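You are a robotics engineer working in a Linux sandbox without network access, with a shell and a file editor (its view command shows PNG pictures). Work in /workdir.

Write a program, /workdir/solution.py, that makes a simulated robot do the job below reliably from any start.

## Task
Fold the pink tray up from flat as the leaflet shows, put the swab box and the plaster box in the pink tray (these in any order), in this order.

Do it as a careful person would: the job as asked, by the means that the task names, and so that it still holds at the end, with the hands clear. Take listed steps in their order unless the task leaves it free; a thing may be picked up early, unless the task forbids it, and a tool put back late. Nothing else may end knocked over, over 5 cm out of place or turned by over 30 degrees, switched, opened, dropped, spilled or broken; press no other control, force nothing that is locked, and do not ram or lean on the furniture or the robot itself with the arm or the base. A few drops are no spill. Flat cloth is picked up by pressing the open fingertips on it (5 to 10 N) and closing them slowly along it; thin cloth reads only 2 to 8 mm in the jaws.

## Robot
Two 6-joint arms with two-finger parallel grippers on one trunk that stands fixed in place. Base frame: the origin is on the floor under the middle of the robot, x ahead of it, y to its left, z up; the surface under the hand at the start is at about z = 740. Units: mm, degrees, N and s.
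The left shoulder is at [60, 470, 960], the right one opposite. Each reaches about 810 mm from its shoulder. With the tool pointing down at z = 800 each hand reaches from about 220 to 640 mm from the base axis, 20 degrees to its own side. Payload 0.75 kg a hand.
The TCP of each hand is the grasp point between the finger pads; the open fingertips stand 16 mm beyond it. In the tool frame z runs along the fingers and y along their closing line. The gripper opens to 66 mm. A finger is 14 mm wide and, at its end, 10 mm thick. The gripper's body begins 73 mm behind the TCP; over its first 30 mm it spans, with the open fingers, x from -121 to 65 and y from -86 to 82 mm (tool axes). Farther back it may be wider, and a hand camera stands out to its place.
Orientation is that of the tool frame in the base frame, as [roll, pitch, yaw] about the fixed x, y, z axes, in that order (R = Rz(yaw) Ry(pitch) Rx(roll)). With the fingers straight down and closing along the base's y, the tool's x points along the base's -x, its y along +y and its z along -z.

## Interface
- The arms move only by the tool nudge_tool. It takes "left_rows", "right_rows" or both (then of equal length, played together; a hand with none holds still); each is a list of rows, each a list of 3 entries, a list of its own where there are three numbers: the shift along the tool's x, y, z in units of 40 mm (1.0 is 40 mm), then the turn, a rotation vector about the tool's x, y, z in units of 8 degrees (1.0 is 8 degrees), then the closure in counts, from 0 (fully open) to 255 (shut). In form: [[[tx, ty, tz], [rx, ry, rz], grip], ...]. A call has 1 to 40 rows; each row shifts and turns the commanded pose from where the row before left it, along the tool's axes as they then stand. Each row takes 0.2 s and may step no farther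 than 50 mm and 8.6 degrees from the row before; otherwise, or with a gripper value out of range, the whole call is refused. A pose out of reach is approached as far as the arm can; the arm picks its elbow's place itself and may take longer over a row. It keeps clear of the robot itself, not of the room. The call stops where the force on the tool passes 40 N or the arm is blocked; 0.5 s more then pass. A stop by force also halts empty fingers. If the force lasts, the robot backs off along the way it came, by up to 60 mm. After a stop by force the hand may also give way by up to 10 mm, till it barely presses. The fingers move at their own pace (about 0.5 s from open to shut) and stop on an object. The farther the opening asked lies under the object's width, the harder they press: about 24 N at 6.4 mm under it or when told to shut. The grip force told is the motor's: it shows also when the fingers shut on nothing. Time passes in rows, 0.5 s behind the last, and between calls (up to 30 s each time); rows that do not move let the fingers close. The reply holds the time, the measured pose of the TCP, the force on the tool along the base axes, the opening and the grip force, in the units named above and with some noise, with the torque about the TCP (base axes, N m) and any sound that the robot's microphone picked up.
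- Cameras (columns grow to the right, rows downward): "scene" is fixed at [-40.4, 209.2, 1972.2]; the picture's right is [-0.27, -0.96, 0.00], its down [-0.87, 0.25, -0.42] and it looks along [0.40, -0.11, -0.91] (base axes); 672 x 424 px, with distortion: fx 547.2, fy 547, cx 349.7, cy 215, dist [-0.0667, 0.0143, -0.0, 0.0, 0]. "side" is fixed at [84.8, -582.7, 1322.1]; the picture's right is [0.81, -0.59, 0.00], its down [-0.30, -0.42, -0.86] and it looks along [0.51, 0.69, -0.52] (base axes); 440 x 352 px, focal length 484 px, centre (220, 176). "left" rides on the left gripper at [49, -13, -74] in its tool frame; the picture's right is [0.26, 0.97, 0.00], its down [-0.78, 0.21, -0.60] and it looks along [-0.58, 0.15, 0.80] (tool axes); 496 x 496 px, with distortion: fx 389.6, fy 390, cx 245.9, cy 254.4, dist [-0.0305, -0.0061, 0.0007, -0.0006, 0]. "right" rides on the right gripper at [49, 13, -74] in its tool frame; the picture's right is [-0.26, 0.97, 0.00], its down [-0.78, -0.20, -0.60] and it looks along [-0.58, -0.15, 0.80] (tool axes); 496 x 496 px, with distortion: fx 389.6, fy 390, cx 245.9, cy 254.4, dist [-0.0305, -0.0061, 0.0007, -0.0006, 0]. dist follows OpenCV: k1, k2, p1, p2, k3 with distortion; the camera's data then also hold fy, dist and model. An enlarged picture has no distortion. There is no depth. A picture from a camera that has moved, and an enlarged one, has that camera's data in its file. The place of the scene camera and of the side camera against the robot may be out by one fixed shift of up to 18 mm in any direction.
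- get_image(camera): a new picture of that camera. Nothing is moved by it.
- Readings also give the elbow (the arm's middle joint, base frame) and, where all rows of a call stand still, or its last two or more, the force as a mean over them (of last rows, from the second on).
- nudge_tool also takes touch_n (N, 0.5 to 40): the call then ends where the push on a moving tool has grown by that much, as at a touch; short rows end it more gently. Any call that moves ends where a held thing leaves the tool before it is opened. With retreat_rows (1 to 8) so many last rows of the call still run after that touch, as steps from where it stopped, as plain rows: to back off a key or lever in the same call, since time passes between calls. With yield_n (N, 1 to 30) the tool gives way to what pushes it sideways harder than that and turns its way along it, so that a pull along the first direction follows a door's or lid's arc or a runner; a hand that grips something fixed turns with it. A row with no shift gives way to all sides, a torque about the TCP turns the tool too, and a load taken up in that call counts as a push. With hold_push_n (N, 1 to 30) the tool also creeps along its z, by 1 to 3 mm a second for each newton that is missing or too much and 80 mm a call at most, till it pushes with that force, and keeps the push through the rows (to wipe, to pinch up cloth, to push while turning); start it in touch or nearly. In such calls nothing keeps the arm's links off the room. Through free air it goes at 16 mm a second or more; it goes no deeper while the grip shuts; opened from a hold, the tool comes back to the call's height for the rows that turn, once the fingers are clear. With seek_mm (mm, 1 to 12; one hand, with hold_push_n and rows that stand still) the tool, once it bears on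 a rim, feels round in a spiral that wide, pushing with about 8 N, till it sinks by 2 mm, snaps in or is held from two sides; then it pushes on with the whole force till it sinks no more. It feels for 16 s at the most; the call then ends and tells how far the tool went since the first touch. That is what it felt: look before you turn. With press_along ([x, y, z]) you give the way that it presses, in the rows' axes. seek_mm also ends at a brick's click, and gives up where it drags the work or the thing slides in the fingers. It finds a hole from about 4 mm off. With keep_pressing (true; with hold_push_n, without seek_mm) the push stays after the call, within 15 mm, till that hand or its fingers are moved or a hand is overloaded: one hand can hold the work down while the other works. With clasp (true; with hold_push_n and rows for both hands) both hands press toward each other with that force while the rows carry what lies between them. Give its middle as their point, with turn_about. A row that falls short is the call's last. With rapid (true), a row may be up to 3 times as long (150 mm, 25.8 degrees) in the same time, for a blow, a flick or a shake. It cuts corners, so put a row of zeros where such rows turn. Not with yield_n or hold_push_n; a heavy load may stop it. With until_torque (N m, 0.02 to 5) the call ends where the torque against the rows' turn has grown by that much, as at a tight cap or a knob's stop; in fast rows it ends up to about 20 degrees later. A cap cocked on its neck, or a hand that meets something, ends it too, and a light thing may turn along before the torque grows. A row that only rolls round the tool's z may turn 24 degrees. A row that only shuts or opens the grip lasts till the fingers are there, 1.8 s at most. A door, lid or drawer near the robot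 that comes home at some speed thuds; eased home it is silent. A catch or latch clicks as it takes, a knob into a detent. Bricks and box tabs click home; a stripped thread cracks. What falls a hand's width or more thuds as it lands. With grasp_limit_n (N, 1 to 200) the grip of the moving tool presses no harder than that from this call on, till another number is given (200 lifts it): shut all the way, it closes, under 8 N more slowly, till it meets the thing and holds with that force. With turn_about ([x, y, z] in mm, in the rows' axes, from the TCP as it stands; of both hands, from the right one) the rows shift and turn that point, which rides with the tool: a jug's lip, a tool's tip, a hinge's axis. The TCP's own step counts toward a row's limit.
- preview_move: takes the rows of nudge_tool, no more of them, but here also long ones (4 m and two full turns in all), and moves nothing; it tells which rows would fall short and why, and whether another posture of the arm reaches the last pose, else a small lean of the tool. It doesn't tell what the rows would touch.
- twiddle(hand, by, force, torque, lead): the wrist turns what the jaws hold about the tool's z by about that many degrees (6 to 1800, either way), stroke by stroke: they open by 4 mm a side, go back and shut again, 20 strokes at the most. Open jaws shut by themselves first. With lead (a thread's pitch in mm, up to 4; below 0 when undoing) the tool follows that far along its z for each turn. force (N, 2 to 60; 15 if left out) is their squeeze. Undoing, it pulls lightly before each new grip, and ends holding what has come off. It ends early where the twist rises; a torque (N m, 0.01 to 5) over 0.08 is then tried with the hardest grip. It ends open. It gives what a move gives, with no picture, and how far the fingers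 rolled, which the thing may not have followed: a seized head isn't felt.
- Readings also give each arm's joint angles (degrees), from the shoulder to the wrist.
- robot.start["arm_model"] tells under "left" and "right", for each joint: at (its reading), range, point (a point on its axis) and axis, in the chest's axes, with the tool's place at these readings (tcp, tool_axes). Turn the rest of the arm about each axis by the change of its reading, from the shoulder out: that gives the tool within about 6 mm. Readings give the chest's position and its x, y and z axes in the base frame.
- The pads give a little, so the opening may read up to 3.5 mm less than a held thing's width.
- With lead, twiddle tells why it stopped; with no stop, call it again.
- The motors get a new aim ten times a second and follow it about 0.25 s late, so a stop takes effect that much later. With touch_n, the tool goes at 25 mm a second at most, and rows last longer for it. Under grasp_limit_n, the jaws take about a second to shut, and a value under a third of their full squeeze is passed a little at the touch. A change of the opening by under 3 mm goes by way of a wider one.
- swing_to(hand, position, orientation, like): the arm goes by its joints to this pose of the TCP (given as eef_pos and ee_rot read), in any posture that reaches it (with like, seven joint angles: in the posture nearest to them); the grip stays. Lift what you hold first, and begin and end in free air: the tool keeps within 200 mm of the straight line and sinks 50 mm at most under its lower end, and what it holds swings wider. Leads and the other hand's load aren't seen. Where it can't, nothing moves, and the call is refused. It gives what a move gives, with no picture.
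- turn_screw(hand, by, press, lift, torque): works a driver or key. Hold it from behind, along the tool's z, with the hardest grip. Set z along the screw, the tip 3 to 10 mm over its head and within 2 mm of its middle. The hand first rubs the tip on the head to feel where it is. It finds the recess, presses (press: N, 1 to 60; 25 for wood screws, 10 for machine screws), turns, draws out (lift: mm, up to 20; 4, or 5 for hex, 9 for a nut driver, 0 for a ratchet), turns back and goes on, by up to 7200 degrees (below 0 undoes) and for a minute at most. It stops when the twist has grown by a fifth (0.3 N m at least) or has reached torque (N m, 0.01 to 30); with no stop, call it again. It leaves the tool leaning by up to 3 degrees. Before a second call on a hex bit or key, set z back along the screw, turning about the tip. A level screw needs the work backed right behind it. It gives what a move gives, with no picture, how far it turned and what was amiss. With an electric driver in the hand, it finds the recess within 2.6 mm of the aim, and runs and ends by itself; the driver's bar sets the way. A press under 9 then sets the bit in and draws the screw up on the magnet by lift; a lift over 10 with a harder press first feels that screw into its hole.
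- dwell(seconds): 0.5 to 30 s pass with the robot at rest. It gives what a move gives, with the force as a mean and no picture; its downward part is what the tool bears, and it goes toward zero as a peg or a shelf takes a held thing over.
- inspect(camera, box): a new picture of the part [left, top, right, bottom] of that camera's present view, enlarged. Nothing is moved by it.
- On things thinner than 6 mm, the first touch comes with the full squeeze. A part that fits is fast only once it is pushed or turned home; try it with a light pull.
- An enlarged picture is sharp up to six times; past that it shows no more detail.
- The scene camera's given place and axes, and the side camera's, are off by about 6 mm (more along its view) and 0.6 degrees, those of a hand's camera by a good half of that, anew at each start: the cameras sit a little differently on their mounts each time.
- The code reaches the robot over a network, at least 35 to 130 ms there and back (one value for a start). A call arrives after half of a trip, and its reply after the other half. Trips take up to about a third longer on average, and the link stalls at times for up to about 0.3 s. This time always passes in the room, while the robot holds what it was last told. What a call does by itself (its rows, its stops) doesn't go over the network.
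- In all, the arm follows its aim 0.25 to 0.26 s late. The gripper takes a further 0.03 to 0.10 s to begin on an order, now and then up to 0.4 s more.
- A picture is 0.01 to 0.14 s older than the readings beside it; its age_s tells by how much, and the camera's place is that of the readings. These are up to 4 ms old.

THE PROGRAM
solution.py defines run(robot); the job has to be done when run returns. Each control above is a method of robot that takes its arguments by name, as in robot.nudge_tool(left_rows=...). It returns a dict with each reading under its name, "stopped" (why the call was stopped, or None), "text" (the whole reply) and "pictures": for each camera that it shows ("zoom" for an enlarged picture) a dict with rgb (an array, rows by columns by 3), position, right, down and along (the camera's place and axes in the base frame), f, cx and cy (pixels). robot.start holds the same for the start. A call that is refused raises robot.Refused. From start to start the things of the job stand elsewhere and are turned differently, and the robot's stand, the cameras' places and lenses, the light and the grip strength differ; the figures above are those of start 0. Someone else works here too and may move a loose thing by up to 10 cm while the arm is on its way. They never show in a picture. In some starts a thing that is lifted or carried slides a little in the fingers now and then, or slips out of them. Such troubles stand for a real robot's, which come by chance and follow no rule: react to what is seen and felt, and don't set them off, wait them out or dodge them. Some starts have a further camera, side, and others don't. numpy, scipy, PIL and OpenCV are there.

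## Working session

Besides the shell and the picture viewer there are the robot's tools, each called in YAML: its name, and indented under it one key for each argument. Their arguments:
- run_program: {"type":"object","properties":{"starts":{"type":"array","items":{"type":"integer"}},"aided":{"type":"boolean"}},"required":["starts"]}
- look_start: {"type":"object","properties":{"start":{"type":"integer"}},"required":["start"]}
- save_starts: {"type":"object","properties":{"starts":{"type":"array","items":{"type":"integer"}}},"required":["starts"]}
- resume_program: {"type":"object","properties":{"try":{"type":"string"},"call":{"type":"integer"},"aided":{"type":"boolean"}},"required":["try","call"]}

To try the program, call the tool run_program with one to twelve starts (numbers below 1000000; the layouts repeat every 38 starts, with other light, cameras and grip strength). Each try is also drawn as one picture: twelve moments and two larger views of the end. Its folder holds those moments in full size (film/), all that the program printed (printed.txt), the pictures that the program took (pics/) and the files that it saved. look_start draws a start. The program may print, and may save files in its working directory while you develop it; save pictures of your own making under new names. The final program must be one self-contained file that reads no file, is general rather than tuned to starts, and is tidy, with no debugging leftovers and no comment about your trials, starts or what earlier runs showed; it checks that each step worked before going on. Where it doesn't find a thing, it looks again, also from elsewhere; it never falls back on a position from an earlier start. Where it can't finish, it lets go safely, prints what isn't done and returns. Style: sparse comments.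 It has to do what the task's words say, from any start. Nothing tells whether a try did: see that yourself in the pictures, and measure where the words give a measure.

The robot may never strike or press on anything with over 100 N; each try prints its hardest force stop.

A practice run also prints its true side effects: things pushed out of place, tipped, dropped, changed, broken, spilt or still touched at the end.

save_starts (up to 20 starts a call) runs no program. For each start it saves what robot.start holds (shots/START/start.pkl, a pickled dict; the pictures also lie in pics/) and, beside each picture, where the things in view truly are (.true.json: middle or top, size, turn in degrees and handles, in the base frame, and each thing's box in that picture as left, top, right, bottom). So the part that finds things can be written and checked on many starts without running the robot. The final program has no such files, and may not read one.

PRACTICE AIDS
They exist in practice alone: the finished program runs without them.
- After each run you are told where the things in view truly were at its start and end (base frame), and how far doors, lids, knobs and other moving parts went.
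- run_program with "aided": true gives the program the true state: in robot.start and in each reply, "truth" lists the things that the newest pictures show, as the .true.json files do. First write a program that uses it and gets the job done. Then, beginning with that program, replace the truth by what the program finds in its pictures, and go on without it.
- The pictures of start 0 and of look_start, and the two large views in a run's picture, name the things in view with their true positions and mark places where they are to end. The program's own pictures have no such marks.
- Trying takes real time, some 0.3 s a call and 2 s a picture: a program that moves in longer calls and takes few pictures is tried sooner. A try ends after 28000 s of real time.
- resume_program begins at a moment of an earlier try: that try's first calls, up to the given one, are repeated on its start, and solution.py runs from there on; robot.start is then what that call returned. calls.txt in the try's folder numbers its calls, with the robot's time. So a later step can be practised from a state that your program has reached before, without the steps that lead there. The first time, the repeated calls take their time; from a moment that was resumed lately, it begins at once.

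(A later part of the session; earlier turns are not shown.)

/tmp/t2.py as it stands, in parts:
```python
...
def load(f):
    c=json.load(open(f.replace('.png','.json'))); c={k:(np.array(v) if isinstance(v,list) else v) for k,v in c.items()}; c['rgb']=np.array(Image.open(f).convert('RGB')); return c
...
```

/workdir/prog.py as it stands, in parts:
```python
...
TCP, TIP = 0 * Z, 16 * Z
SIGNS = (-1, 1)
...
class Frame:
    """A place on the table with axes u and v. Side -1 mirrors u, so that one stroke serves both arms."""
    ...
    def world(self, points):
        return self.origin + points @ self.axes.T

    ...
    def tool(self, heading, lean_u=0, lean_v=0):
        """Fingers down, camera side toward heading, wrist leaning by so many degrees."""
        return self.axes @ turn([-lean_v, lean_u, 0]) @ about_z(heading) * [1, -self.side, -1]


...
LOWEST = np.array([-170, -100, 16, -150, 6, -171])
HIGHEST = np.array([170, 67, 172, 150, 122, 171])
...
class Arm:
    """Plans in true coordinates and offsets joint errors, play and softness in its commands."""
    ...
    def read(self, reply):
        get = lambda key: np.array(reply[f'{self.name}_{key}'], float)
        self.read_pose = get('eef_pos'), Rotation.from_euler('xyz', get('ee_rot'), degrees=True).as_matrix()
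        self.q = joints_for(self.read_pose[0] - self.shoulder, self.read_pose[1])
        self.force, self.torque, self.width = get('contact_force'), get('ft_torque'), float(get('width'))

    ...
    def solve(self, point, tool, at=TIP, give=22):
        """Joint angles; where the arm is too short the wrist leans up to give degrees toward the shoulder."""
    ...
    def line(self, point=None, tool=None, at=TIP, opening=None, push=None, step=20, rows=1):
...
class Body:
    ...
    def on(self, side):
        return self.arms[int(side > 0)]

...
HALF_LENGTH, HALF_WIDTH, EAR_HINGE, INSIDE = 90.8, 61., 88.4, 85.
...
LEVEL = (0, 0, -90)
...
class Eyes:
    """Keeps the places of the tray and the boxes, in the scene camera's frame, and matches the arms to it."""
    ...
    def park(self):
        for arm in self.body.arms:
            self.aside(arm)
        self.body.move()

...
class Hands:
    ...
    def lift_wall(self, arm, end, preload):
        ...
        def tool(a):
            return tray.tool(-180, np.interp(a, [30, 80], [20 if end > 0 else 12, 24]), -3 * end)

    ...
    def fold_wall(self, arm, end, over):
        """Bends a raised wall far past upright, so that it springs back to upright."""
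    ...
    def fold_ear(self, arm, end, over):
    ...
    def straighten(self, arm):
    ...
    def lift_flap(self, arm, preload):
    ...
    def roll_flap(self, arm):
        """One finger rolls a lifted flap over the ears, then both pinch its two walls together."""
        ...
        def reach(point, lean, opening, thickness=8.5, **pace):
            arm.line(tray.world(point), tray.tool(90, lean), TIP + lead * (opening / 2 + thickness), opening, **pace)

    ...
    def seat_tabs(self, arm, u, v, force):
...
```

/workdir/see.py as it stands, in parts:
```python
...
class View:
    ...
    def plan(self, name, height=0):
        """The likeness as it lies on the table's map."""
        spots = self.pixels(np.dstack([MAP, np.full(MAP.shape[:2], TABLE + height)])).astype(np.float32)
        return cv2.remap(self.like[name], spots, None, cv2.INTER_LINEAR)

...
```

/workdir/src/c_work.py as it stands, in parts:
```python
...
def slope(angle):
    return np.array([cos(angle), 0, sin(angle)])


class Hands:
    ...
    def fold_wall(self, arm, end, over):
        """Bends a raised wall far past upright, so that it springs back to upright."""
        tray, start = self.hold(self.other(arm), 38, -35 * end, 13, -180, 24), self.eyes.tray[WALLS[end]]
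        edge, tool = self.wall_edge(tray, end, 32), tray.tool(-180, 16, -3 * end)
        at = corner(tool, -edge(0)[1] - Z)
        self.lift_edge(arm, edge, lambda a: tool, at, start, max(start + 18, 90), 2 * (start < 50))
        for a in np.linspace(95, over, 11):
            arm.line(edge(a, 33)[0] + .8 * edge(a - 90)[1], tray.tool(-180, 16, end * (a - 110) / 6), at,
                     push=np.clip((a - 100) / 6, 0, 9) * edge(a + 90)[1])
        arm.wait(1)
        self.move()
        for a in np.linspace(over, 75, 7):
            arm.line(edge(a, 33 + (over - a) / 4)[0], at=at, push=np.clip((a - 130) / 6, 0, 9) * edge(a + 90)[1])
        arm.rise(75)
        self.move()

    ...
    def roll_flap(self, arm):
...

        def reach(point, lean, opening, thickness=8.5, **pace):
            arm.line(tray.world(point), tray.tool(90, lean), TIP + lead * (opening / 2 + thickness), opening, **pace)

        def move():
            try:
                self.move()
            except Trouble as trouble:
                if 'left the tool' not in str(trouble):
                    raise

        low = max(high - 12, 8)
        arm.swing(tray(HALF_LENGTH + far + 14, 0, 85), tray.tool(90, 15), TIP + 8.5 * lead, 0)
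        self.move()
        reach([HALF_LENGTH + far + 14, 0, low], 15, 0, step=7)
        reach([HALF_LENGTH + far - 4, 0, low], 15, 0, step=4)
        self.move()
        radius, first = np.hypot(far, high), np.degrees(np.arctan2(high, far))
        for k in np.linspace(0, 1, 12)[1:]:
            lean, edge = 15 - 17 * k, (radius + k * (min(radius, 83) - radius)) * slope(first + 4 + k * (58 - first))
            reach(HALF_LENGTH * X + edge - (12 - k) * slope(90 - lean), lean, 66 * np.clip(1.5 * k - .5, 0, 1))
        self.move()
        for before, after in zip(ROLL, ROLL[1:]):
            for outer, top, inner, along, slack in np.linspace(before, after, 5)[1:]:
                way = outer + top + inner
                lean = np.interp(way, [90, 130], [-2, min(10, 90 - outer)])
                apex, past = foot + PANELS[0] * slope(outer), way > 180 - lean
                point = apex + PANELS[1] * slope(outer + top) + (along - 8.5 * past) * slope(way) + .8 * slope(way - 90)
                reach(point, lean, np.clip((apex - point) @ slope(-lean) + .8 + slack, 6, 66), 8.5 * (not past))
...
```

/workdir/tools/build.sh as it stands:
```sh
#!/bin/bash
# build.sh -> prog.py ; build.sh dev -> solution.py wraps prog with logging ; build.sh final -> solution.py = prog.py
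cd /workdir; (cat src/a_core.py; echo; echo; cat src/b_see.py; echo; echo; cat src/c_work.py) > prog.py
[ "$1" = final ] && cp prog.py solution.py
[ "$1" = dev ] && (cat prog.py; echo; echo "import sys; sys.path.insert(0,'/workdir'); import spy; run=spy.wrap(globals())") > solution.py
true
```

```bash
cd /workdir; cat runs/056_start0/log.txt; cat runs/056_start1/log.txt
```

```text
    see [387 101 -113] d[-4.4 8.8 -0.2] true[0 -0 0 0 0 0 0 0 0 0 0 0]  m0.98 
  cal left 3 off[1.2 0.1 -0.4 -1.7 -1.0 -1.4] sag[0.04 0.00 -0.12 -0.15] bp[-11.7 4.7 -1.4] mp[-1.8 -1.3 2.0]
  cal right 3 off[0.5 0.4 0.4 -2.0 2.0 -1.2] sag[-0.03 0.01 -0.00 -0.04] bp[3.4 10.8 0.5] mp[-6.2 1.3 0.2]
    see [387 101 -113] d[-4.4 8.5 -0.5] true[0 -0 0 0 0 0 0 0 0 0 0 0]  m0.99 
    boxes [540 19 -35 54 86 36] m0.96 d[0 0 1] z758 t0 [537 -126 -24 54 86 36] m0.99 d[-1 0 -0] z758 t0
bench [378 28 -90] left shift [-1 0 4]
    hover d[-1.4 -2.4 -1.9] m0.98
22-36 t61 slide_box swab box right  [560 -1 -35 54 86 36]  
    see [386 101 -113] d[-4.8 8.9 -0.1] true[0 -0 0 0 0 0 0 0 0 0 0 0]  m0.99 
    boxes [561 -1 -37 54 86 36] m0.97 d[1 0 0] z758 t0 [537 -126 -24 54 86 36] m0.99 d[-0 -0 -0] z758 t0
41-63 t98 drag [378 28 -90]  
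    see [379 37 -94] d[-4.3 8.6 -0.2] true[0 0 0 0 0 0 0 0 0 -0 1 0]  m0.99 
    boxes [561 -1 -37 54 86 36] m0.97 d[0 0 0] z758 t0 [537 -126 -25 54 86 36] m0.99 d[-1 0 -1] z758 t0
  cal left 10 off[0.3 0.1 -0.2 -1.5 -1.5 -2.2] sag[-0.02 0.03 0.23 0.07] bp[-9.4 10.7 0.9] mp[-3.2 -2.3 6.2]
  cal right 10 off[0.8 0.4 0.2 -2.3 2.0 -0.9] sag[-0.05 0.04 0.08 0.20] bp[3.6 9.7 2.8] mp[-6.9 2.0 4.1]
100-108 t205 lift_wall left -1 10  FW^68
    see [382 38 -96] d[-4.9 8.0 -0.0] true[32 0 0 0 0 0 0 0 0 0 1 0]  m0.99 
112-119 t243 fold_wall left -1 168  FW^156 LFE^0 RFE^0
    see [385 40 -96] d[-4.5 9.3 -0.4] true[83 0 -33 -33 0 0 0 0 0 0 1 0]  m0.98 
123-131 t283 lift_wall left 1 6  BW^64
    see [382 40 -94] d[-3.9 8.4 0.2] true[83 29 -32 -33 0 0 0 0 0 1 1 0]  m0.98 
135-142 t324 fold_wall left 1 178  BW^151 LBE^0 RBE^0
    see [383 43 -93] d[-4.4 8.8 -0.1] true[83 80 -31 -33 -17 -17 0 0 0 0 1 0]  m0.98 
147-155 t372 fold_ear right 1 170  BW^88 RBE^170
    see [382 43 -93] d[-4.1 8.7 -0.1] true[83 77 -31 -33 -17 91 0 0 -0 -0 1 0]  m0.97 
157-165 t411 fold_ear right -1 170  RFE^162
    see [381 42 -93] d[-4.5 8.8 -0.1] true[83 78 -31 85 -16 91 0 0 -0 -0 1 0]  m0.97 
167-175 t452 fold_ear left 1 170  BW^88 LBE^169
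    see [383 44 -93] d[-4.8 9.2 -0.5] true[83 74 -30 85 90 91 0 0 -0 0 1 0]  m0.97 
177-185 t492 fold_ear left -1 170  LFE^170
    see [386 48 -94] d[-4.0 9.3 0.1] true[79 76 91 85 90 90 0 0 -0 0 1 0]  m0.97 
187-192 t527 straighten left  FW^92 BW^92
    see [388 50 -94] d[-5.0 9.0 -0.3] true[82 80 91 85 90 90 0 0 -0 0 1 0]  m0.97 
194-202 t564 lift_flap right 9  ROW^21 RWT^38 RIW^14
    see [389 49 -94] d[-4.3 9.3 0.0] true[82 80 91 85 90 90 0 0 -0 5 15 -0]  m0.97 
  TEXT 221 heard: click, click None
206-224 t626 roll_flap right  RFE^95 ROW^91 RWT^96 RIW^105
    see [389 50 -94] d[-4.3 7.6 -0.0] true[84 84 91 90 90 90 0 0 -0 89 87 92] 3:-5 m0.97 
228-236 t669 lift_flap left 9  LOW^27 LWT^30 LIW^14
    see [386 50 -94] d[-4.6 9.6 -0.2] true[84 84 91 90 90 90 7 9 -1 89 87 92] 3:-7 5:-4 8:+7 10:-7 m0.97 
roll_flap: the left hand cannot reach its work
240-243 t703 roll_flap left FAILED 
    see [390 52 -93] d[-4.4 10.0 -0.2] true[84 84 91 90 90 90 7 9 -1 89 87 92] 3:-7 5:-7 10:-7 m0.97 
    boxes [561 -1 -37 54 86 36] m0.97 d[0 -1 0] z758 t0 [537 -126 -24 54 86 36] m0.99 d[-1 -1 -0] z758 t0
roll_flap: the left hand cannot reach its work
250-253 t736 roll_flap left FAILED 
    see [392 54 -94] d[-5.0 9.4 -0.4] true[84 84 91 90 89 90 7 9 -1 89 87 92] 3:-7 5:-5 10:-7 m0.97 
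    boxes [561 -1 -37 54 86 36] m0.97 d[1 -0 0] z758 t0 [537 -126 -24 54 86 36] m0.99 d[-0 -1 -0] z758 t0
roll_flap: the left hand cannot reach its work
260-263 t771 roll_flap left FAILED 
    see [396 57 -94] d[-4.4 7.8 -0.2] true[84 84 91 90 89 90 7 9 -1 89 87 92] 3:-5 5:-5 10:-7 m0.97 
    boxes [561 -1 -37 54 86 36] m0.97 d[1 1 0] z758 t0 [537 -126 -24 54 86 36] m0.99 d[-1 1 -0] z758 t0
roll_flap: the left hand cannot reach its work
270-273 t806 roll_flap left FAILED 
    see [402 63 -93] d[-3.4 8.8 0.1] true[84 84 91 90 89 90 7 9 -1 89 87 92] 3:-6 5:-6 7:-4 10:-10 m0.97 
    boxes [561 -1 -37 54 86 36] m0.97 d[-1 -0 0] z758 t0 [537 -126 -24 54 86 36] m0.99 d[-2 -0 -0] z758 t0
roll_flap: the left hand cannot reach its work
280-283 t839 roll_flap left FAILED 
    see [402 63 -94] d[-4.4 7.9 -0.5] true[84 84 91 90 89 90 7 9 -1 89 87 92] 3:-6 5:-4 10:-10 m0.97 
    boxes [561 -1 -37 54 86 36] m0.97 d[1 1 0] z758 t0 [537 -126 -24 54 86 36] m0.99 d[-1 1 -0] z758 t0
roll_flap: the left hand cannot reach its work
290-293 t874 roll_flap left FAILED 
    see [403 66 -94] d[-5.2 8.6 -0.5] true[84 84 91 90 89 90 7 9 -1 89 87 92] 3:-7 5:-6 10:-10 m0.97 
    boxes [561 -1 -37 54 86 36] m0.97 d[1 -0 0] z758 t0 [537 -126 -24 54 86 36] m0.99 d[-0 0 -0] z758 t0
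roll_flap: the left hand cannot reach its work
300-303 t908 roll_flap left FAILED 
    see [405 66 -94] d[-4.1 7.6 0.0] true[84 84 91 90 89 90 7 9 -1 89 87 92] 7:-5 10:-10 m0.97 
    boxes [561 -1 -37 54 86 36] m0.97 d[0 1 0] z758 t0 [537 -126 -24 54 86 36] m0.99 d[-1 1 -0] z758 t0
roll_flap: the left hand cannot reach its work
310-313 t944 roll_flap left FAILED 
    see [407 68 -94] d[-3.7 8.0 0.0] true[84 84 91 90 89 90 8 9 -1 89 87 92] 3:-5 5:-5 10:-10 m0.98 
    boxes [561 -1 -37 54 86 36] m0.97 d[-0 1 0] z758 t0 [537 -126 -24 54 86 36] m0.99 d[-2 1 -0] z758 t0
roll_flap: the left hand cannot reach its work
320-323 t979 roll_flap left FAILED 
    see [408 70 -94] d[-4.9 9.4 -0.4] true[84 84 91 90 89 90 8 9 -1 89 87 92] 3:-7 5:-6 10:-10 m0.97 
    boxes [561 -1 -37 54 86 36] m0.97 d[1 -0 0] z758 t0 [537 -126 -24 54 86 36] m0.99 d[-0 -1 -0] z758 t0
roll_flap: the left hand cannot reach its work
330-333 t1014 roll_flap left FAILED 
    see [408 73 -94] d[-5.6 9.8 -0.9] true[84 84 91 90 89 90 8 9 -1 89 87 92] 3:-7 5:-6 10:-10 m0.97 
    boxes [561 -1 -37 54 86 36] m0.97 d[2 -1 0] z758 t0 [537 -126 -24 54 86 36] m0.99 d[1 -1 -0] z758 t0
340-357 t1054 drag [379 28 -90]  
    see [385 30 -92] d[-5.9 8.2 -1.2] true[85 85 91 90 89 90 8 9 -1 89 89 90] 2:-10 3:-8 4:-12 5:-5 10:-12 11:+4 m0.96 
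    boxes [561 -1 -38 54 86 36] m0.96 d[2 1 -1] z758 t0 [537 -126 -24 54 86 36] m0.99 d[1 0 -0] z758 t0
roll_flap: the left hand cannot reach its work
362-366 t1091 roll_flap left FAILED 
    see [386 30 -91] d[-5.7 9.2 -0.8] true[85 85 83 90 80 90 8 9 -1 89 89 90] 3:-7 5:-6 10:-12 11:+4 m0.97 
    boxes [561 -1 -37 54 86 36] m0.97 d[2 -0 0] z758 t0 [537 -126 -24 54 86 36] m0.99 d[1 -1 -0] z758 t0
roll_flap: the left hand cannot reach its work
373-377 t1133 roll_flap left FAILED 
    see [386 30 -91] d[-4.7 10.2 -0.2] true[85 85 83 90 80 90 8 9 -1 89 89 90] 3:-8 5:-8 10:-12 11:+4 m0.97 
    boxes [561 -1 -37 54 86 36] m0.97 d[1 -1 0] z758 t0 [537 -126 -24 54 86 36] m0.99 d[-0 -2 -0] z758 t0
roll_flap: the left hand cannot reach its work
384-388 t1175 roll_flap left FAILED 
    see [386 28 -91] d[-4.7 9.8 -0.6] true[85 85 83 90 80 90 8 9 -1 89 89 90] 3:-8 5:-7 7:+4 10:-18 11:+4 m0.97 
    boxes [561 -1 -37 54 86 36] m0.97 d[1 -1 0] z758 t0 [537 -126 -24 54 86 36] m0.99 d[-0 -1 -0] z758 t0
Stopped because a side does not close. Not done: folding the tray, packing the swab box, packing the plaster box.
END calls 395 t1188 real 1639 cpu 101 clicks 2
    see [362 81 -70] d[2.5 10.7 -0.2] true[0 -0 0 0 0 0 0 0 0 0 0 0]  m0.98 
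  cal left 3 off[0.0 0.1 0.2 -0.9 2.5 -0.2] sag[-0.02 0.02 -0.00 0.01] bp[13.3 11.1 0.3] mp[-0.9 0.9 0.4]
  cal right 3 off[0.4 0.6 -0.2 0.1 0.5 -0.6] sag[-0.00 -0.02 -0.02 -0.04] bp[8.2 5.5 -0.7] mp[2.4 0.2 1.5]
    see [361 80 -70] d[2.3 9.9 -0.2] true[0 -0 0 0 0 0 0 0 0 0 0 0]  m1.00 
    boxes [534 12 -9 54 86 36] m0.98 d[-1 -1 -0] z758 t0 [561 -158 4 54 86 36] m0.99 d[-1 -2 -0] z758 t0
bench [393 -17 -90] right shift [-1 -3 7]
    hover d[0.3 0.6 0.9] m0.99
22-39 t69 slide_box swab box left  [564 52 -9 54 86 36]  
    see [361 80 -70] d[2.4 9.9 -0.3] true[0 -0 0 0 0 0 0 0 0 0 0 0]  m1.00 
    boxes [565 53 -8 54 86 36] m0.97 d[0 -2 -0] z758 t0 [561 -158 3 54 86 36] m0.98 d[-1 -2 -1] z758 t0
44-70 t113 drag [393 -17 -90]  
    see [388 -10 -88] d[1.9 9.9 -0.0] true[0 0 0 0 0 0 0 0 0 -0 1 0]  m1.00 
    boxes [565 53 -8 54 86 36] m0.97 d[1 -2 -0] z758 t0 [561 -158 4 54 86 36] m0.98 d[-0 -2 -0] z758 t0
  cal left 10 off[-0.1 -0.4 0.2 -1.0 2.5 -0.3] sag[0.01 0.08 0.25 0.07] bp[14.6 11.7 0.6] mp[-1.6 0.6 1.5]
  cal right 10 off[-0.2 -0.5 0.3 0.2 0.6 -1.3] sag[0.00 0.09 0.03 0.08] bp[5.5 10.8 -0.6] mp[1.6 -1.6 6.0]
107-115 t225 lift_wall right -1 10  FW^55
    see [390 -12 -86] d[0.7 10.2 -0.2] true[28 0 0 0 0 0 0 0 0 0 1 0]  m0.99 
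119-126 t264 fold_wall right -1 168  FW^156 LFE^0 RFE^0
    see [391 -14 -86] d[1.0 10.8 -0.2] true[83 0 -33 -33 0 0 0 0 0 0 1 0]  m0.99 
130-138 t305 lift_wall right 1 6  BW^65
    see [391 -14 -87] d[2.0 10.8 -0.4] true[83 31 -33 -32 0 0 1 0 0 0 1 0]  m0.99 
142-149 t346 fold_wall right 1 178  BW^152 LBE^0 RBE^0
    see [391 -17 -88] d[0.3 10.4 -0.4] true[83 80 -33 -32 -20 -20 0 0 0 0 1 0]  m0.97 
154-162 t395 fold_ear right 1 170  RBE^166
    see [395 -19 -87] d[1.6 10.2 -0.2] true[83 79 -32 -32 -20 90 0 0 0 -0 1 0]  m0.98 
164-172 t436 fold_ear right -1 170  RFE^167
    see [397 -20 -87] d[2.0 10.5 -0.2] true[83 79 -32 90 -20 90 0 0 0 -0 1 0]  m0.99 
174-181 t476 fold_ear left 1 170  BW^87 LBE^169
    see [398 -20 -87] d[1.0 10.0 -0.3] true[83 77 -32 90 90 90 0 0 0 0 1 0]  m0.99 
183-191 t516 fold_ear left -1 170  LFE^163
    see [398 -19 -87] d[1.0 9.7 -0.3] true[77 77 87 90 90 92 0 0 0 0 1 0]  m0.99 
193-198 t551 straighten right  FW^92 BW^92
    see [397 -19 -87] d[1.3 9.7 -0.1] true[82 81 87 90 90 90 0 0 0 0 1 0]  m0.99 
200-208 t590 lift_flap right 9  ROW^28 RWT^33 RIW^14
    see [400 -22 -87] d[2.6 9.3 0.0] true[82 81 87 90 90 90 0 0 0 7 12 -1] 10:-5 m0.98 
roll_flap: the right hand cannot reach its work
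212-216 t632 roll_flap right FAILED 
    see [400 -24 -87] d[1.6 9.9 -0.0] true[82 81 87 90 90 90 0 0 0 7 12 -1]  m0.99 
    boxes [565 54 -9 54 86 36] m0.97 d[1 -1 -1] z758 t0 [561 -158 4 54 86 36] m0.98 d[0 -2 -0] z758 t0
roll_flap: the right hand cannot reach its work
223-227 t675 roll_flap right FAILED 
    see [402 -26 -88] d[3.0 9.5 -0.9] true[82 81 87 90 90 90 0 0 0 8 12 -1]  m0.99 
    boxes [565 54 -9 54 86 36] m0.97 d[-0 -1 -1] z758 t0 [561 -158 4 54 86 36] m0.98 d[-1 -2 -0] z758 t0
roll_flap: the right hand cannot reach its work
234-238 t718 roll_flap right FAILED 
    see [404 -29 -88] d[3.4 10.1 -0.9] true[82 81 87 90 90 90 0 0 -0 8 12 -1]  m0.98 
    boxes [565 54 -9 54 86 36] m0.97 d[-0 -1 -1] z758 t0 [561 -158 4 54 86 36] m0.98 d[-2 -2 -0] z758 t0
roll_flap: the right hand cannot reach its work
245-249 t761 roll_flap right FAILED 
    see [404 -31 -87] d[2.1 9.7 -0.5] true[82 81 87 90 90 90 0 0 -0 8 12 -1] 10:-5 m0.99 
    boxes [565 54 -9 54 86 36] m0.97 d[1 -1 -1] z758 t0 [561 -158 4 54 86 36] m0.98 d[-0 -2 -0] z758 t0
roll_flap: the right hand cannot reach its work
256-260 t804 roll_flap right FAILED 
    see [405 -34 -87] d[0.6 10.3 -0.3] true[82 81 87 90 90 90 0 0 -0 8 12 -1]  m0.98 
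    boxes [565 54 -9 54 86 36] m0.97 d[2 -2 -1] z758 t0 [561 -158 4 54 86 36] m0.98 d[1 -2 -0] z758 t0
roll_flap: the right hand cannot reach its work
267-271 t848 roll_flap right FAILED 
    see [407 -34 -87] d[2.0 11.3 -0.3] true[82 81 87 90 90 90 0 0 -0 8 12 -1]  m0.98 
    boxes [565 54 -9 54 86 36] m0.97 d[1 -3 -1] z758 t0 [561 -158 4 54 86 36] m0.99 d[-0 -3 -0] z758 t0
roll_flap: the right hand cannot reach its work
278-282 t891 roll_flap right FAILED 
    see [409 -37 -87] d[2.4 10.7 -0.3] true[82 81 87 90 90 90 0 0 -0 8 12 -1] 10:-5 m0.98 
    boxes [565 54 -9 54 86 36] m0.97 d[1 -2 -1] z758 t0 [561 -157 4 54 86 36] m0.98 d[-1 -2 -0] z758 t0
roll_flap: the right hand cannot reach its work
289-292 t925 roll_flap right FAILED 
    see [411 -41 -87] d[2.5 10.3 -0.4] true[82 81 87 90 90 90 0 0 -0 8 12 -1]  m0.98 
    boxes [565 54 -9 54 86 36] m0.97 d[0 -2 -1] z758 t0 [561 -158 4 54 86 36] m0.99 d[-1 -2 -0] z758 t0
roll_flap: the right hand cannot reach its work
299-302 t960 roll_flap right FAILED 
    see [411 -43 -87] d[1.5 9.6 -0.4] true[82 81 87 90 90 90 0 0 -0 8 12 -1] 10:-5 m0.98 
    boxes [565 54 -9 54 86 36] m0.97 d[1 -1 -1] z758 t0 [561 -158 4 54 86 36] m0.98 d[0 -2 -0] z758 t0
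roll_flap: the right hand cannot reach its work
309-312 t994 roll_flap right FAILED 
    see [411 -44 -87] d[1.5 10.2 -0.4] true[82 81 87 90 90 90 0 0 -0 8 12 -1]  m0.98 
    boxes [565 54 -9 54 86 36] m0.97 d[1 -1 -1] z758 t0 [561 -158 4 54 86 36] m0.99 d[0 -2 -0] z758 t0
roll_flap: the right hand cannot reach its work
319-322 t1028 roll_flap right FAILED 
    see [414 -46 -87] d[1.9 10.6 -0.4] true[82 81 87 90 90 90 0 0 -0 8 12 -1]  m0.98 
    boxes [565 54 -9 54 86 36] m0.97 d[1 -2 -1] z758 t0 [561 -158 3 54 86 36] m0.98 d[-0 -3 -1] z758 t0
roll_flap: the right hand cannot reach its work
329-332 t1063 roll_flap right FAILED 
    see [416 -49 -86] d[1.3 11.2 -0.1] true[82 80 87 90 90 90 0 0 -0 8 12 -1] 10:-5 m0.98 
    boxes [565 54 -9 54 86 36] m0.97 d[2 -3 -1] z758 t0 [561 -158 3 54 86 36] m0.98 d[1 -3 -1] z758 t0
roll_flap: the right hand cannot reach its work
339-342 t1098 roll_flap right FAILED 
    see [419 -52 -86] d[1.7 10.9 -0.3] true[82 80 87 90 90 90 0 0 -0 8 12 -1] 10:-7 11:+4 m0.98 
    boxes [565 54 -9 54 86 36] m0.97 d[1 -2 -1] z758 t0 [561 -158 3 54 86 36] m0.98 d[0 -3 -1] z758 t0
Stopped because a side does not close. Not done: folding the tray, packing the swab box, packing the plaster box.
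END calls 349 t1111 real 1516 cpu 89 clicks 0
```

```bash
cd /workdir; grep -n "roll_flap" runs/056_start0/calls.log | head -24 | cut -c1-200; grep -n "roll_flap" runs/056_start1/calls.log | head -6 | cut -c1-200; cat tools/sim.py
```

```text
154:208 roll_flap:923 r[212 2 80] e[2 0 -3] F[-2 2 -0] w0 | [394 40 -93] [82 80 91 85 90 90 0 0 -0 5 15 -0]
155:209 roll_flap:926 r[193 1 6] e[2 -0 -2] F[-2 3 -1] w0 | [394 40 -93] [82 80 91 85 90 90 0 0 -0 5 15 -0]
156:210 roll_flap:931 r[178 2 61] e[4 1 -3] F[-5 2 -0] w66 | [394 40 -94] [82 80 91 85 90 90 0 0 -0 25 56 11]
157:211 roll_flap:939 r[147 3 63] e[4 1 -6] F[-3 1 -1] w66 | [394 40 -93] [82 80 91 85 90 90 0 0 -0 46 68 11]
158:212 roll_flap:939 r[118 3 64] e[3 1 -1] F[-4 3 -2] w66 | [394 40 -93] [82 80 91 86 90 90 0 0 -0 74 61 9]
159:213 roll_flap:939 r[103 3 64] e[1 1 -0] F[-5 1 -3] w66 | [394 40 -93] [82 80 91 89 90 90 0 0 -0 86 65 9]
160:214 roll_flap:939 r[98 3 52] e[1 1 2] F[-5 3 -4] w66 | [393 40 -94] [82 81 91 93 90 95 0 0 -0 90 68 25]
161:215 roll_flap:939 r[85 2 41] e[-0 1 2] F[-5 3 -4] w40 | [393 40 -94] [83 83 91 95 90 95 0 0 -0 91 76 42]
162:216 roll_flap:939 r[82 0 32] e[-2 -1 1] F[2 -1 -3] w28 | [393 40 -94] [84 84 91 89 90 89 0 0 -0 88 89 48]
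163:217 roll_flap:939 r[80 1 20] e[-3 -1 -1] F[-1 1 -2] w25 | [393 40 -94] [85 85 91 90 90 91 0 0 -0 90 92 57]
164:218 roll_flap:939 r[82 2 11] e[-1 -0 0] F[2 -1 -2] w23 | [394 41 -93] [85 85 91 89 90 89 0 0 -0 89 96 64]
165:219 roll_flap:943 r[88 2 9] e[-2 1 0] F[7 -3 2] w6 | [394 41 -93] [84 84 91 90 90 90 0 0 -0 90 76 105]
166:220 roll_flap:950 r[89 1 9] e[0 -1 -0] F[-4 4 -2] w6 | [393 41 -94] [84 84 91 90 90 90 0 0 -0 90 76 105]
167:221 roll_flap:954 r[89 1 6] e[-0 -0 -1] F[4 -3 -10] w6 | [393 41 -94] [84 84 91 90 90 90 0 0 -0 89 88 92]
168:222 roll_flap:958 r[89 -0 4] e[0 -1 -2] F[-0 -0 -4] w10 | [393 41 -94] [84 84 91 90 90 90 0 0 -0 89 87 92]
169:223 roll_flap:961 r[82 -0 13] e[2 -1 -1] F[-5 3 -0] w66 | [393 41 -94] [84 84 91 90 90 90 0 0 -0 89 87 92]
170:224 roll_flap:963 r[83 -1 77] e[3 -2 -8] F[-1 1 2] w66 | [393 41 -94] [84 84 91 90 90 90 0 0 -0 89 87 92]
252:364 roll_flap:923 l[-216 12 93] e[-5 10 10] F[2 4 -1] w0 | [391 22 -91] [85 85 83 90 80 90 8 9 -1 89 89 90]
258:375 roll_flap:923 l[-210 6 86] e[0 4 3] F[2 4 0] w0 | [391 20 -91] [85 85 83 90 80 90 8 9 -1 89 89 90]
264:386 roll_flap:923 l[-211 3 82] e[-1 2 -0] F[2 3 -1] w0 | [391 19 -91] [85 85 83 90 80 90 8 9 -1 89 89 90]
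160:214 roll_flap:923 r[211 3 81] e[0 1 -2] F[-2 3 -0] w0 | [398 -34 -87] [82 81 87 90 90 90 0 0 0 7 12 -1]
166:225 roll_flap:923 r[211 1 80] e[1 -0 -2] F[-1 3 -0] w0 | [399 -36 -87] [82 81 87 90 90 90 0 0 0 8 12 -1]
172:236 roll_flap:923 r[211 1 81] e[0 -0 -2] F[-1 3 -1] w0 | [401 -39 -87] [82 81 87 90 90 90 0 0 -0 8 12 -1]
178:247 roll_flap:923 r[210 1 82] e[-1 -0 -1] F[-1 3 1] w0 | [402 -41 -87] [82 81 87 90 90 90 0 0 -0 8 12 -1]
184:258 roll_flap:923 r[211 1 81] e[1 -0 -2] F[-2 4 -1] w0 | [404 -44 -87] [82 81 87 90 90 90 0 0 -0 8 12 -1]
190:269 roll_flap:923 r[211 1 81] e[1 -1 -1] F[-2 4 -1] w0 | [405 -45 -87] [82 81 87 90 90 90 0 0 -0 8 12 -1]
"""mock robot with drawn pictures and scripted folding: checks code paths, reach and clearances. sim.py N [N..]"""
import sys,os,pickle,runpy; sys.path[:0]=['/workdir','/workdir/tools']
import cv2; cv2.setNumThreads(1)
import prog,spy,tru
from prog import *
from scipy.spatial import cKDTree
def cloud(side):
    B=[((-25,25),(-65-side,65+side),(-103,-73)),((-121,0),(-27,27),(-130,-73)),((30,65),(-25,25),(-100,-70)),((-30,30),(-40,40),(-200,-100)),((-20,20),(-20-side*1.5,20+side*1.5),(-70,-35))]
    return np.concatenate([np.stack(np.meshgrid(*[np.linspace(*r,max(2,int((r[1]-r[0])/12)+1)) for r in b]),-1).reshape(-1,3) for b in B])
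CL,CO=cloud(0),cloud(21)
def gap(P,b,z0=0):
    l=Frame(b).local(P)-[0,0,(b[5]+z0)/2]; return (np.abs(l)-np.r_[b[3:5],b[5]-z0]/2).max(1).min()
class Mock:
    Refused=RuntimeError
    def __init__(s,n):
        s.rng=np.random.default_rng(n); s.start=pickle.load(open(f'/workdir/shots/{n}/start.pkl','rb')); th={}
        for k in(n%38+76,n%38+38,n%38,n): th.update(tru.things(k))
        c,y=tru.frame(th); s.tray=np.r_[c,y,np.zeros(12)]; s.boxes={b:np.r_[th[b]['centre'][:2],th[b]['yaw'],54,86,36] for b in BOXES}
        P=[t['centre'] for k,t in th.items() if 'pack' in k and t['yaw']>0]
        bx,by=th['sale burst']['centre'][:2] if 'sale burst' in th else (max(P,key=lambda p:p[1])[0]+53,max(P,key=lambda p:p[1])[1]+745) if P else (530,325)
        s.obst={'burst':(np.r_[bx,by,0,4,112,137],40,(200,170,20)),'stand':(np.r_[bx,by,0,30,30,20],0,(90,70,30)),'tile':(np.r_[bx-193,by+27,0,5,36,64],0,(200,200,200)),'pack':(np.r_[bx-53,by-795,4,44,184,72],0,(30,30,30))}
        s.foot=bx+143; s.err=s.rng.normal(0,1,3)*[12,12,8]; s.n=0; s.held={}
        s.P={h:Arm(h,s.start).read_pose for h in('left','right')}; s.now=dict(s.P); s.r={k:v for k,v in s.start.items() if k!='pictures'}; s.eff={h:Arm(h,s.start).q for h in s.P}
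        s.mount={h:((s.start['pictures'][h]['position']-s.P[h][0])@s.P[h][1],s.P[h][1].T@np.stack([s.start['pictures'][h][k] for k in('right','down','along')],1)) for h in s.P}
        s.worst={}; s.name=''; s.heard=''
    def truth(s):
        T=[dict(name='pink tray',centre=[*s.tray[:2],741],yaw=s.tray[2],tilt=0)]+[dict(name='pink tray '+n,now=a) for n,a in zip(spy.N,s.tray[3:])]
        return T+[dict(name=n,centre=[*b[:2],758],yaw=b[2],tilt=0) for n,b in s.boxes.items()]
    def near(s,what,d):
        if d<s.worst.get(what,(999,))[0]: s.worst[what]=(d,sys._getframe(6).f_code.co_name+'/'+s.name,s.n)
    def nudge_tool(s,**k):
        s.n+=1; r=dict(s.r); r['text']=s.heard; s.heard=''; n=max(len(k.get(h+'_rows',[])) for h in s.P); assert 1<=n<=40; r['time']=r['time']+.2*n+.6
        for i in range(n):
            C={}
            for h in s.P:
                sh=np.array([60,470 if h=='left' else -470,960.]); w=r[h+'_width']
                if h+'_rows' in k:
                    t,o,g=k[h+'_rows'][i]; p,R=s.P[h]; assert np.linalg.norm(t)<=1.25 and np.linalg.norm(o)<=1.075; s.P[h]=(p+R@np.array(t)*40,R@turn(np.array(o)*8)); w=66*(1-g/255)
                    c=joints_for(s.P[h][0]-sh,s.P[h][1]); s.eff[h]=np.clip(s.eff[h],c-PLAY-DRAG,c+PLAY+DRAG)
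                p,R=chain(s.eff[h])[2:]; p=p+sh; tip=p+R@corner(R); floor=741.6; T=Frame(s.tray).local(tip); side=1 if T[0]>0 else -1
                if w<3 and abs(abs(T[0])-88)<14 and abs(T[1])<60 and s.tray[FLAPS[side]].sum()>200: floor=788
                for name,b in s.boxes.items():
                    l=Frame(b).local(p+R@TIP)
                    if (abs(l[:2])<b[3:5]/2).all() and h not in s.held:
                        if w<3 and l[2]>15: floor=776
                        elif w<53<r[h+'_width'] and l[2]<30: s.held[h]=name
                if h in s.held:
                    s.boxes[s.held[h]][:3]=*(p+R@TIP)[:2],np.degrees(np.arctan2(R[1,1],R[0,1]))
                    if w>55: del s.held[h]
                    w=max(w,53.5)
                f=max(0,floor-tip[2]); p=p+f*Z; s.now[h]=p,R; r[h+'_width']=w
                r[h+'_eef_pos']=p; r[h+'_ee_rot']=Rotation.from_matrix(R).as_euler('xyz',degrees=True); r[h+'_contact_force']=f*1.6*Z; r[h+'_ft_torque']=0*Z; C[h]=P=p+(CO if w>30 else CL)@R.T
                s.near('plate',np.maximum(P[:,0]-160,P[:,2]-833).min()); s.near('leaflet',((s.foot+(P[:,2]-740)*.727-P[:,0])*.81).min())
                for o,(b,z0,_) in s.obst.items(): s.near(o,gap(P,b,z0))
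                for b in s.boxes.values():
                    if s.name not in('pack','slide_box'): s.near('box',gap(np.r_[P,p+np.array([(x,y*(w/2+8.5+(16-z)*.25),z) for x in(-7,7) for y in SIGNS for z in(16,0,-16)])@R.T],b))
                if s.name in('pack','slide_box') and s.tray[3]>45: s.near('tray',gap(P[:-60],np.r_[s.tray[:3],182,122,48]))
            s.near('hands',cKDTree(C['left']).query(C['right'],distance_upper_bound=80)[0].min())
        r['truth']=s.truth(); s.r=r; return r
    def draw(s,c,size,place):
        im=np.full((*size,3),45,np.uint8); A=np.stack([c[k] for k in('right','down','along')],1)
        def px(P):
            d=(np.array(P,float)-place)@A; o=[]
            for a,b in zip(d,np.roll(d,-1,0)):
                if a[2]>20: o.append(a)
                if (a[2]>20)!=(b[2]>20): o.append(a+(b-a)*(20-a[2])/(b[2]-a[2]))
            d=np.array(o).reshape(-1,3); return np.round((d[:,:2]/d[:,2:]*c['f']+[c['cx'],c['cy']]).clip(-2e4,2e4)*16).astype(np.int32)
        def fill(P,col):
            q=px(P)
            if len(q): cv2.fillPoly(im,[q],col,cv2.LINE_AA,4)
        fill([(s.foot-423,-900,740),(s.foot-423,900,740),(900,900,740),(900,-900,740)],(125,100,66)); fill([(s.foot,-300,740),(s.foot,300,740),(s.foot+193,300,1005),(s.foot+193,-300,1005)],(170,170,170))
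        for b,z0,col in s.obst.values():
            for F in box_shape(b)[0]: fill(np.maximum(F,[-1e3,-1e3,740+z0]),col)
        faces,cuts=tray_shape(s.tray)
        for F in faces: fill(F+.8*Z,(150,107,111))
        for u,v in itertools.product(SIGNS,SIGNS):
            if s.tray[FLAPS[u]].sum()<10: fill(Frame(s.tray).world(np.c_[SLOT*[u,v],[1.6]*5]),(125,100,66))
        for F in cuts:
            if F[0,2]>760:
                q=px(F)
                if len(q): cv2.polylines(im,[q[:len(F)]],False,(80,57,59),1,cv2.LINE_AA,4)
        for (n,b),col in zip(s.boxes.items(),((88,120,92),(165,110,58))):
            for F in box_shape(b)[0]: fill(F,col)
        s.n+=1; return dict(c,rgb=im)
    def get_image(s,camera):
        c={k:v for k,v in s.start['pictures'][camera].items() if k not in('dist','fy')}; size=c['rgb'].shape[:2]; place=c['position']+s.err
        if camera!='scene':
            p,R=s.now[camera]; place=c['position']=p+R@s.mount[camera][0]; c['right'],c['down'],c['along']=(R@s.mount[camera][1]).T
        return dict(text='',stopped=None,truth=s.truth(),pictures={camera:s.draw(c,size,place)})
    def inspect(s,camera,box):
        c={k:v for k,v in s.start['pictures'][camera].items() if k not in('dist','fy')}; H,W=c['rgb'].shape[:2]; k=min(W/(box[2]-box[0]),H/(box[3]-box[1]))
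        c.update(f=c['f']*k,cx=(c['cx']-box[0])*k,cy=(c['cy']-box[1])*k)
        return dict(text='',stopped=None,truth=s.truth(),pictures={'zoom':s.draw(c,(int((box[3]-box[1])*k),int((box[2]-box[0])*k)),c['position']+s.err)})
M=None
def script(name,effect):
    old=getattr(Hands,name)
    def new(h,*a):
        M.name=name; before=h.eyes.tray.copy(); boxes={n:b.copy() for n,b in h.eyes.boxes.items()}
        try: old(h,*a)
        finally: M.name=''
        effect(M.tray,before,boxes,*a)
        if name not in('pack','slide_box','drag'): M.tray[0]+=1.2
    new.__name__=name; setattr(Hands,name,new)
def put(a,i,v): a[i]=v
luck=lambda:M.rng.random()<.8
script('drag',lambda t,b,B,goal:put(t,slice(0,3),t[:3]+goal-b[:3]))
script('slide_box',lambda t,b,B,n,arm,tool,goal:put(M.boxes[n],slice(0,2),M.boxes[n][:2]+goal[:2]-B[n][:2]))
script('lift_wall',lambda t,b,B,arm,end,p:luck() and put(t,WALLS[end],33))
script('fold_wall',lambda t,b,B,arm,end,o:put(t,[WALLS[end],EARS[end,1],EARS[end,-1]],(83,-30,-30)))
script('fold_ear',lambda t,b,B,arm,end,o:put(t,EARS[end,arm.side],90))
script('straighten',lambda *a:0); script('pack',lambda *a:0)
script('lift_flap',lambda t,b,B,arm,p:luck() and put(t,FLAPS[arm.side],(7,14,0)))
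script('roll_flap',lambda t,b,B,arm:put(t,FLAPS[arm.side],(90,86,94)))
script('seat_tabs',lambda *a:setattr(M,'heard','heard: click, click'))
if __name__=='__main__':
    run=spy.wrap(vars(prog))
    for n in map(int,sys.argv[1:]):
        os.makedirs(f'/tmp/sim/{n}',exist_ok=True); os.chdir(f'/tmp/sim/{n}'); M=Mock(n); run(M); L=open('log.txt').read()
        print(n,*[l[:110] for l in L.split('\n') if l.startswith(('bench','Stopped','END')) or ': ' in l and 'TEXT' not in l],f"slides {L.count('slide_box')} drags {L.count(' drag ')}",*[f'{k} {d:.0f} {w}' for k,(d,w,c) in M.worst.items() if d<{'box':4,'plate':10}.get(k,12)],sep=' | ',flush=True)
```

View /workdir/runs/056_start0/film.png

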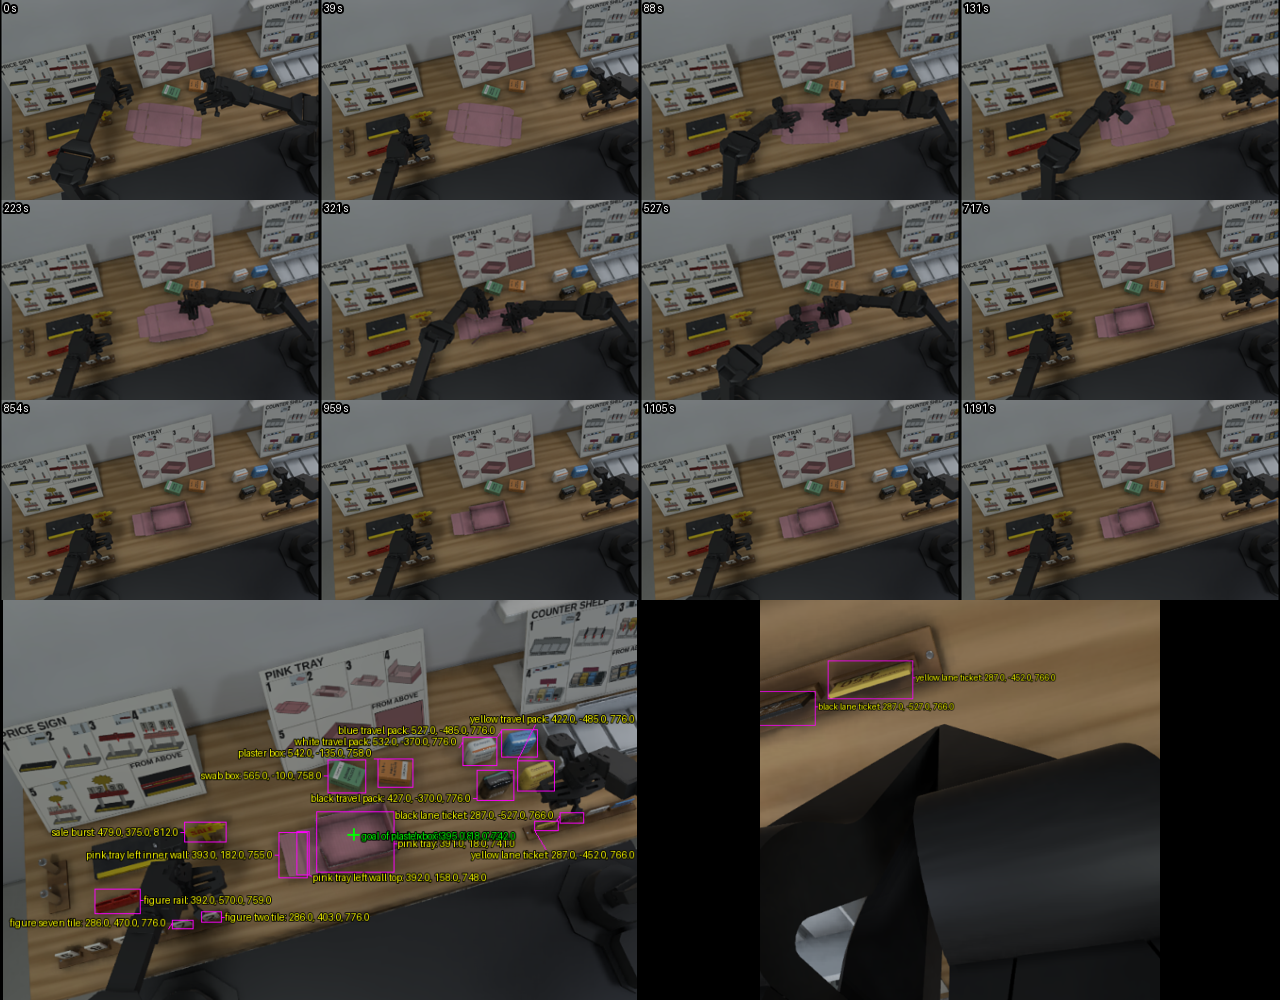

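```bash
cd /workdir
cat > tools/reach.py <<'E'
"""joint margins of each stroke over the bench area (ideal arm)"""
import sys,pickle; sys.path[:0]=['/workdir']
import prog; from prog import *
class R: start=pickle.load(open('/workdir/shots/0/start.pkl','rb')); Refused=RuntimeError
body=Body(R); eyes=Eyes(body); H=Hands(body,eyes); rec=[]
def add(self,q,opening=None,push=None):
    self.aim=q; self.opening=self.opening if opening is None else opening; self.push=self.push if push is None else np.array(push,float); self.plan.append((q,self.opening,self.push)); rec.append((self.name,q,sys._getframe(2).f_lineno))
Arm.add=add
def move():
    for a in body.arms:
        a.plan=[]; a.q=a.aim; a.force=-a.push; a.width=max(a.opening,6)
body.move=H.move=move
def trial(tray,f):
    eyes.tray=np.array(tray,float)
    for a in body.arms: a.push=0*Z; l=Frame(LEVEL,a.side); a.aim=a.q=a.solve(l(400,285,170),l.tool(-90,4))
    rec.clear(); f(); eyes.park()
    m=[(min((q-LOWEST).min(),(HIGHEST-q).min()),n[0],np.minimum(q-LOWEST,HIGHEST-q).argmin(),q,l) for n,q,l in rec]
    return min(m,key=lambda t:t[0])
up=[83,83,-30,-30,-20,-20]; ins=[83,83,90,90,90,90]; z6=[0]*6
def S(y):
    L=body.on(-y); d={}
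    for e in SIGNS:
        d[f'lift_wall{e}']=(z6+z6,lambda e=e:H.lift_wall(L,e,8)); d[f'fold_wall{e}']=([30,30,0,0,0,0]+z6,lambda e=e:H.fold_wall(L,e,178))
    for s in SIGNS:
        a=body.on(s)
        for e in SIGNS: d[f'ear{s}{e}']=(up+z6,lambda a=a,e=e:H.fold_ear(a,e,175))
        d[f'lift_flap{s}']=(ins+z6,lambda a=a:H.lift_flap(a,9)); d[f'roll{s}']=(ins+[7,12,0]*2,lambda a=a:H.roll_flap(a))
        d[f'seat{s}']=(ins+[90,86,94]*2,lambda a=a:H.seat_tabs(a,86,0,14))
    d['straighten']=(ins+z6,lambda:H.straighten(L))
    return d
if __name__=='__main__':
    for k in S(1):
        if sys.argv[1:] and not any(k.startswith(w) for w in sys.argv[1:]): continue
        row=[]
        for y in(-120,-70,-10,10,70,140):
            st,f=S(y)[k]
            m=min((trial([x,y,yaw]+st,f)+(x,yaw) for x in(373,420) for yaw in(-98,-82)),key=lambda t:t[0])
            row.append(f'{y}:{m[0]:.0f}'+(f'({m[1]}{m[2]}={m[3][m[2]]:.0f} L{m[4]} x{m[5]} {m[6]})' if m[0]<1.9 else ''))
        print(k,*row)
E
tools/build.sh; python tools/reach.py
```

```text
Traceback (most recent call last):
  File "/workdir/tools/reach.py", line 37, in <module>
    m=min((trial([x,y,yaw]+st,f)+(x,yaw) for x in(373,420) for yaw in(-98,-82)),key=lambda t:t[0])
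  File "/workdir/tools/reach.py", line 37, in <genexpr>
    m=min((trial([x,y,yaw]+st,f)+(x,yaw) for x in(373,420) for yaw in(-98,-82)),key=lambda t:t[0])
           ~~~~~^^^^^^^^^^^^^^^^
  File "/workdir/tools/reach.py", line 16, in trial
    rec.clear(); f(); eyes.park()
                 ~^^
  File "/workdir/tools/reach.py", line 23, in <lambda>
    d[f'lift_wall{e}']=(z6+z6,lambda e=e:H.lift_wall(L,e,8)); d[f'fold_wall{e}']=([30,30,0,0,0,0]+z6,lambda e=e:H.fold_wall(L,e,178))
                                         ~~~~~~~~~~~^^^^^^^
  File "/workdir/prog.py", line 823, in lift_wall
    tray = self.hold(holder, 16, 3, 19, -105, 35, -10) if end > 0 else self.hold(holder, 8, 15, 19, -60, 41, 15)
                                                                       ~~~~~~~~~^^^^^^^^^^^^^^^^^^^^^^^^^^^^^^^^
  File "/workdir/prog.py", line 786, in hold
    raise Trouble('the holding finger does not reach the floor')
prog.Trouble: the holding finger does not reach the floor
```

```bash
cd /workdir; python - <<'E'
import re
s=open('tools/reach.py').read()
s=s.replace("    rec.clear(); f(); eyes.park()\n","    rec.clear()\n    try: f(); eyes.park()\n    except Trouble: pass\n")
open('tools/reach.py','w').write(s)
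E
python tools/reach.py
```

```text
lift_wall-1 -120:-43(l1=110 L201 x420 -82) -70:2 -10:2 10:2 70:2 140:-43(r1=110 L201 x420 -98)
fold_wall-1 -120:2 -70:1(r5=170 L848 x373 -98) -10:-2(r5=173 L848 x373 -98) 10:-2(l5=-173 L848 x373 -82) 70:1(l5=-170 L848 x373 -82) 140:2
lift_wall1 -120:2 -70:2 -10:2 10:2 70:2 140:2
fold_wall1 -120:3 -70:2 -10:2 10:2 70:2 140:2
ear-1-1 -120:2 -70:2 -10:10 10:10 70:2 140:1(l4=7 L866 x373 -82)
ear-11 -120:-12(l1=79 L863 x420 -98) -70:2 -10:2 10:2 70:5 140:2
lift_flap-1 -120:7 -70:17 -10:14 10:11 70:2 140:2
roll-1 -120:2 -70:2 -10:-3(l5=174 L912 x373 -98) 10:-6(l5=177 L912 x373 -98) 70:-9(l5=-180 L922 x373 -98) 140:-9(l5=180 L912 x373 -82)
seat-1 -120:2 -70:8 -10:20 10:23 70:30 140:36
ear1-1 -120:2 -70:2 -10:10 10:10 70:2 140:2
ear11 -120:7 -70:5 -10:2 10:2 70:2 140:-12(r1=79 L866 x420 -82)
lift_flap1 -120:2 -70:2 -10:11 10:14 70:17 140:2
roll1 -120:-9(r5=-180 L912 x420 -98) -70:-9(r5=180 L922 x373 -82) -10:-6(r5=-177 L912 x373 -82) 10:-3(r5=-174 L912 x373 -82) 70:2 140:2
seat1 -120:35 -70:30 -10:23 10:20 70:8 140:2
straighten -120:2 -70:7 -10:2 10:2 70:7 140:2
```

```bash
cd /workdir; python - <<'E'
s=open('src/c_work.py').read()
s=s.replace("""        def reach(point, lean, opening, thickness=8.5, **pace):
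            arm.line(tray.world(point), tray.tool(90, lean), TIP + lead * (opening / 2 + thickness), opening, **pace)
""","""        def reach(point, lean, opening, thickness=8.5, heading=90, **pace):
            at = TIP + lead * (opening / 2 + thickness)
            arm.line(tray.world(point), tray.tool(heading, lean), at, opening, **pace)
""")
s=s.replace("""85), tray.tool(90, 15), TIP + 8.5 * lead, 0)""","""85), tray.tool(110, 15), TIP + 8.5 * lead, 0)""")
s=s.replace("""low], 15, 0, step=7)""","""low], 15, 0, heading=110, step=7)""")
s=s.replace("""low], 15, 0, step=4)""","""low], 15, 0, heading=110, step=4)""")
s=s.replace("""            reach(HALF_LENGTH * X + edge - (12 - k) * slope(90 - lean), lean, 66 * np.clip(1.5 * k - .5, 0, 1))""","""            reach(HALF_LENGTH * X + edge - (12 - k) * slope(90 - lean), lean, 66 * np.clip(1.5 * k - .5, 0, 1),
                  heading=110 - 20 * k)""")
s=s.replace("""tray.tool(-180, 16, end * (a - 110) / 6), at,""","""tray.tool(-174, 16, end * (a - 110) / 6), at,""")
open('src/c_work.py','w').write(s)
E
tools/build.sh; python tools/reach.py roll fold_wall
```

```text
fold_wall-1 -120:2 -70:2 -10:4 10:4 70:2 140:2
fold_wall1 -120:3 -70:2 -10:2 10:2 70:2 140:2
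roll-1 -120:-7(l5=178 L913 x420 -98) -70:-9(l5=-180 L913 x373 -98) -10:-8(l5=179 L913 x373 -98) 10:-9(l5=180 L913 x420 -82) 70:-9(l5=-180 L913 x373 -82) 140:-9(l5=-180 L913 x373 -82)
roll1 -120:-8(r5=179 L913 x420 -82) -70:-9(r5=180 L913 x373 -98) -10:-9(r5=-180 L913 x420 -98) 10:-8(r5=-179 L913 x373 -82) 70:-9(r5=180 L913 x373 -82) 140:-5(r5=-176 L913 x420 -82)
```

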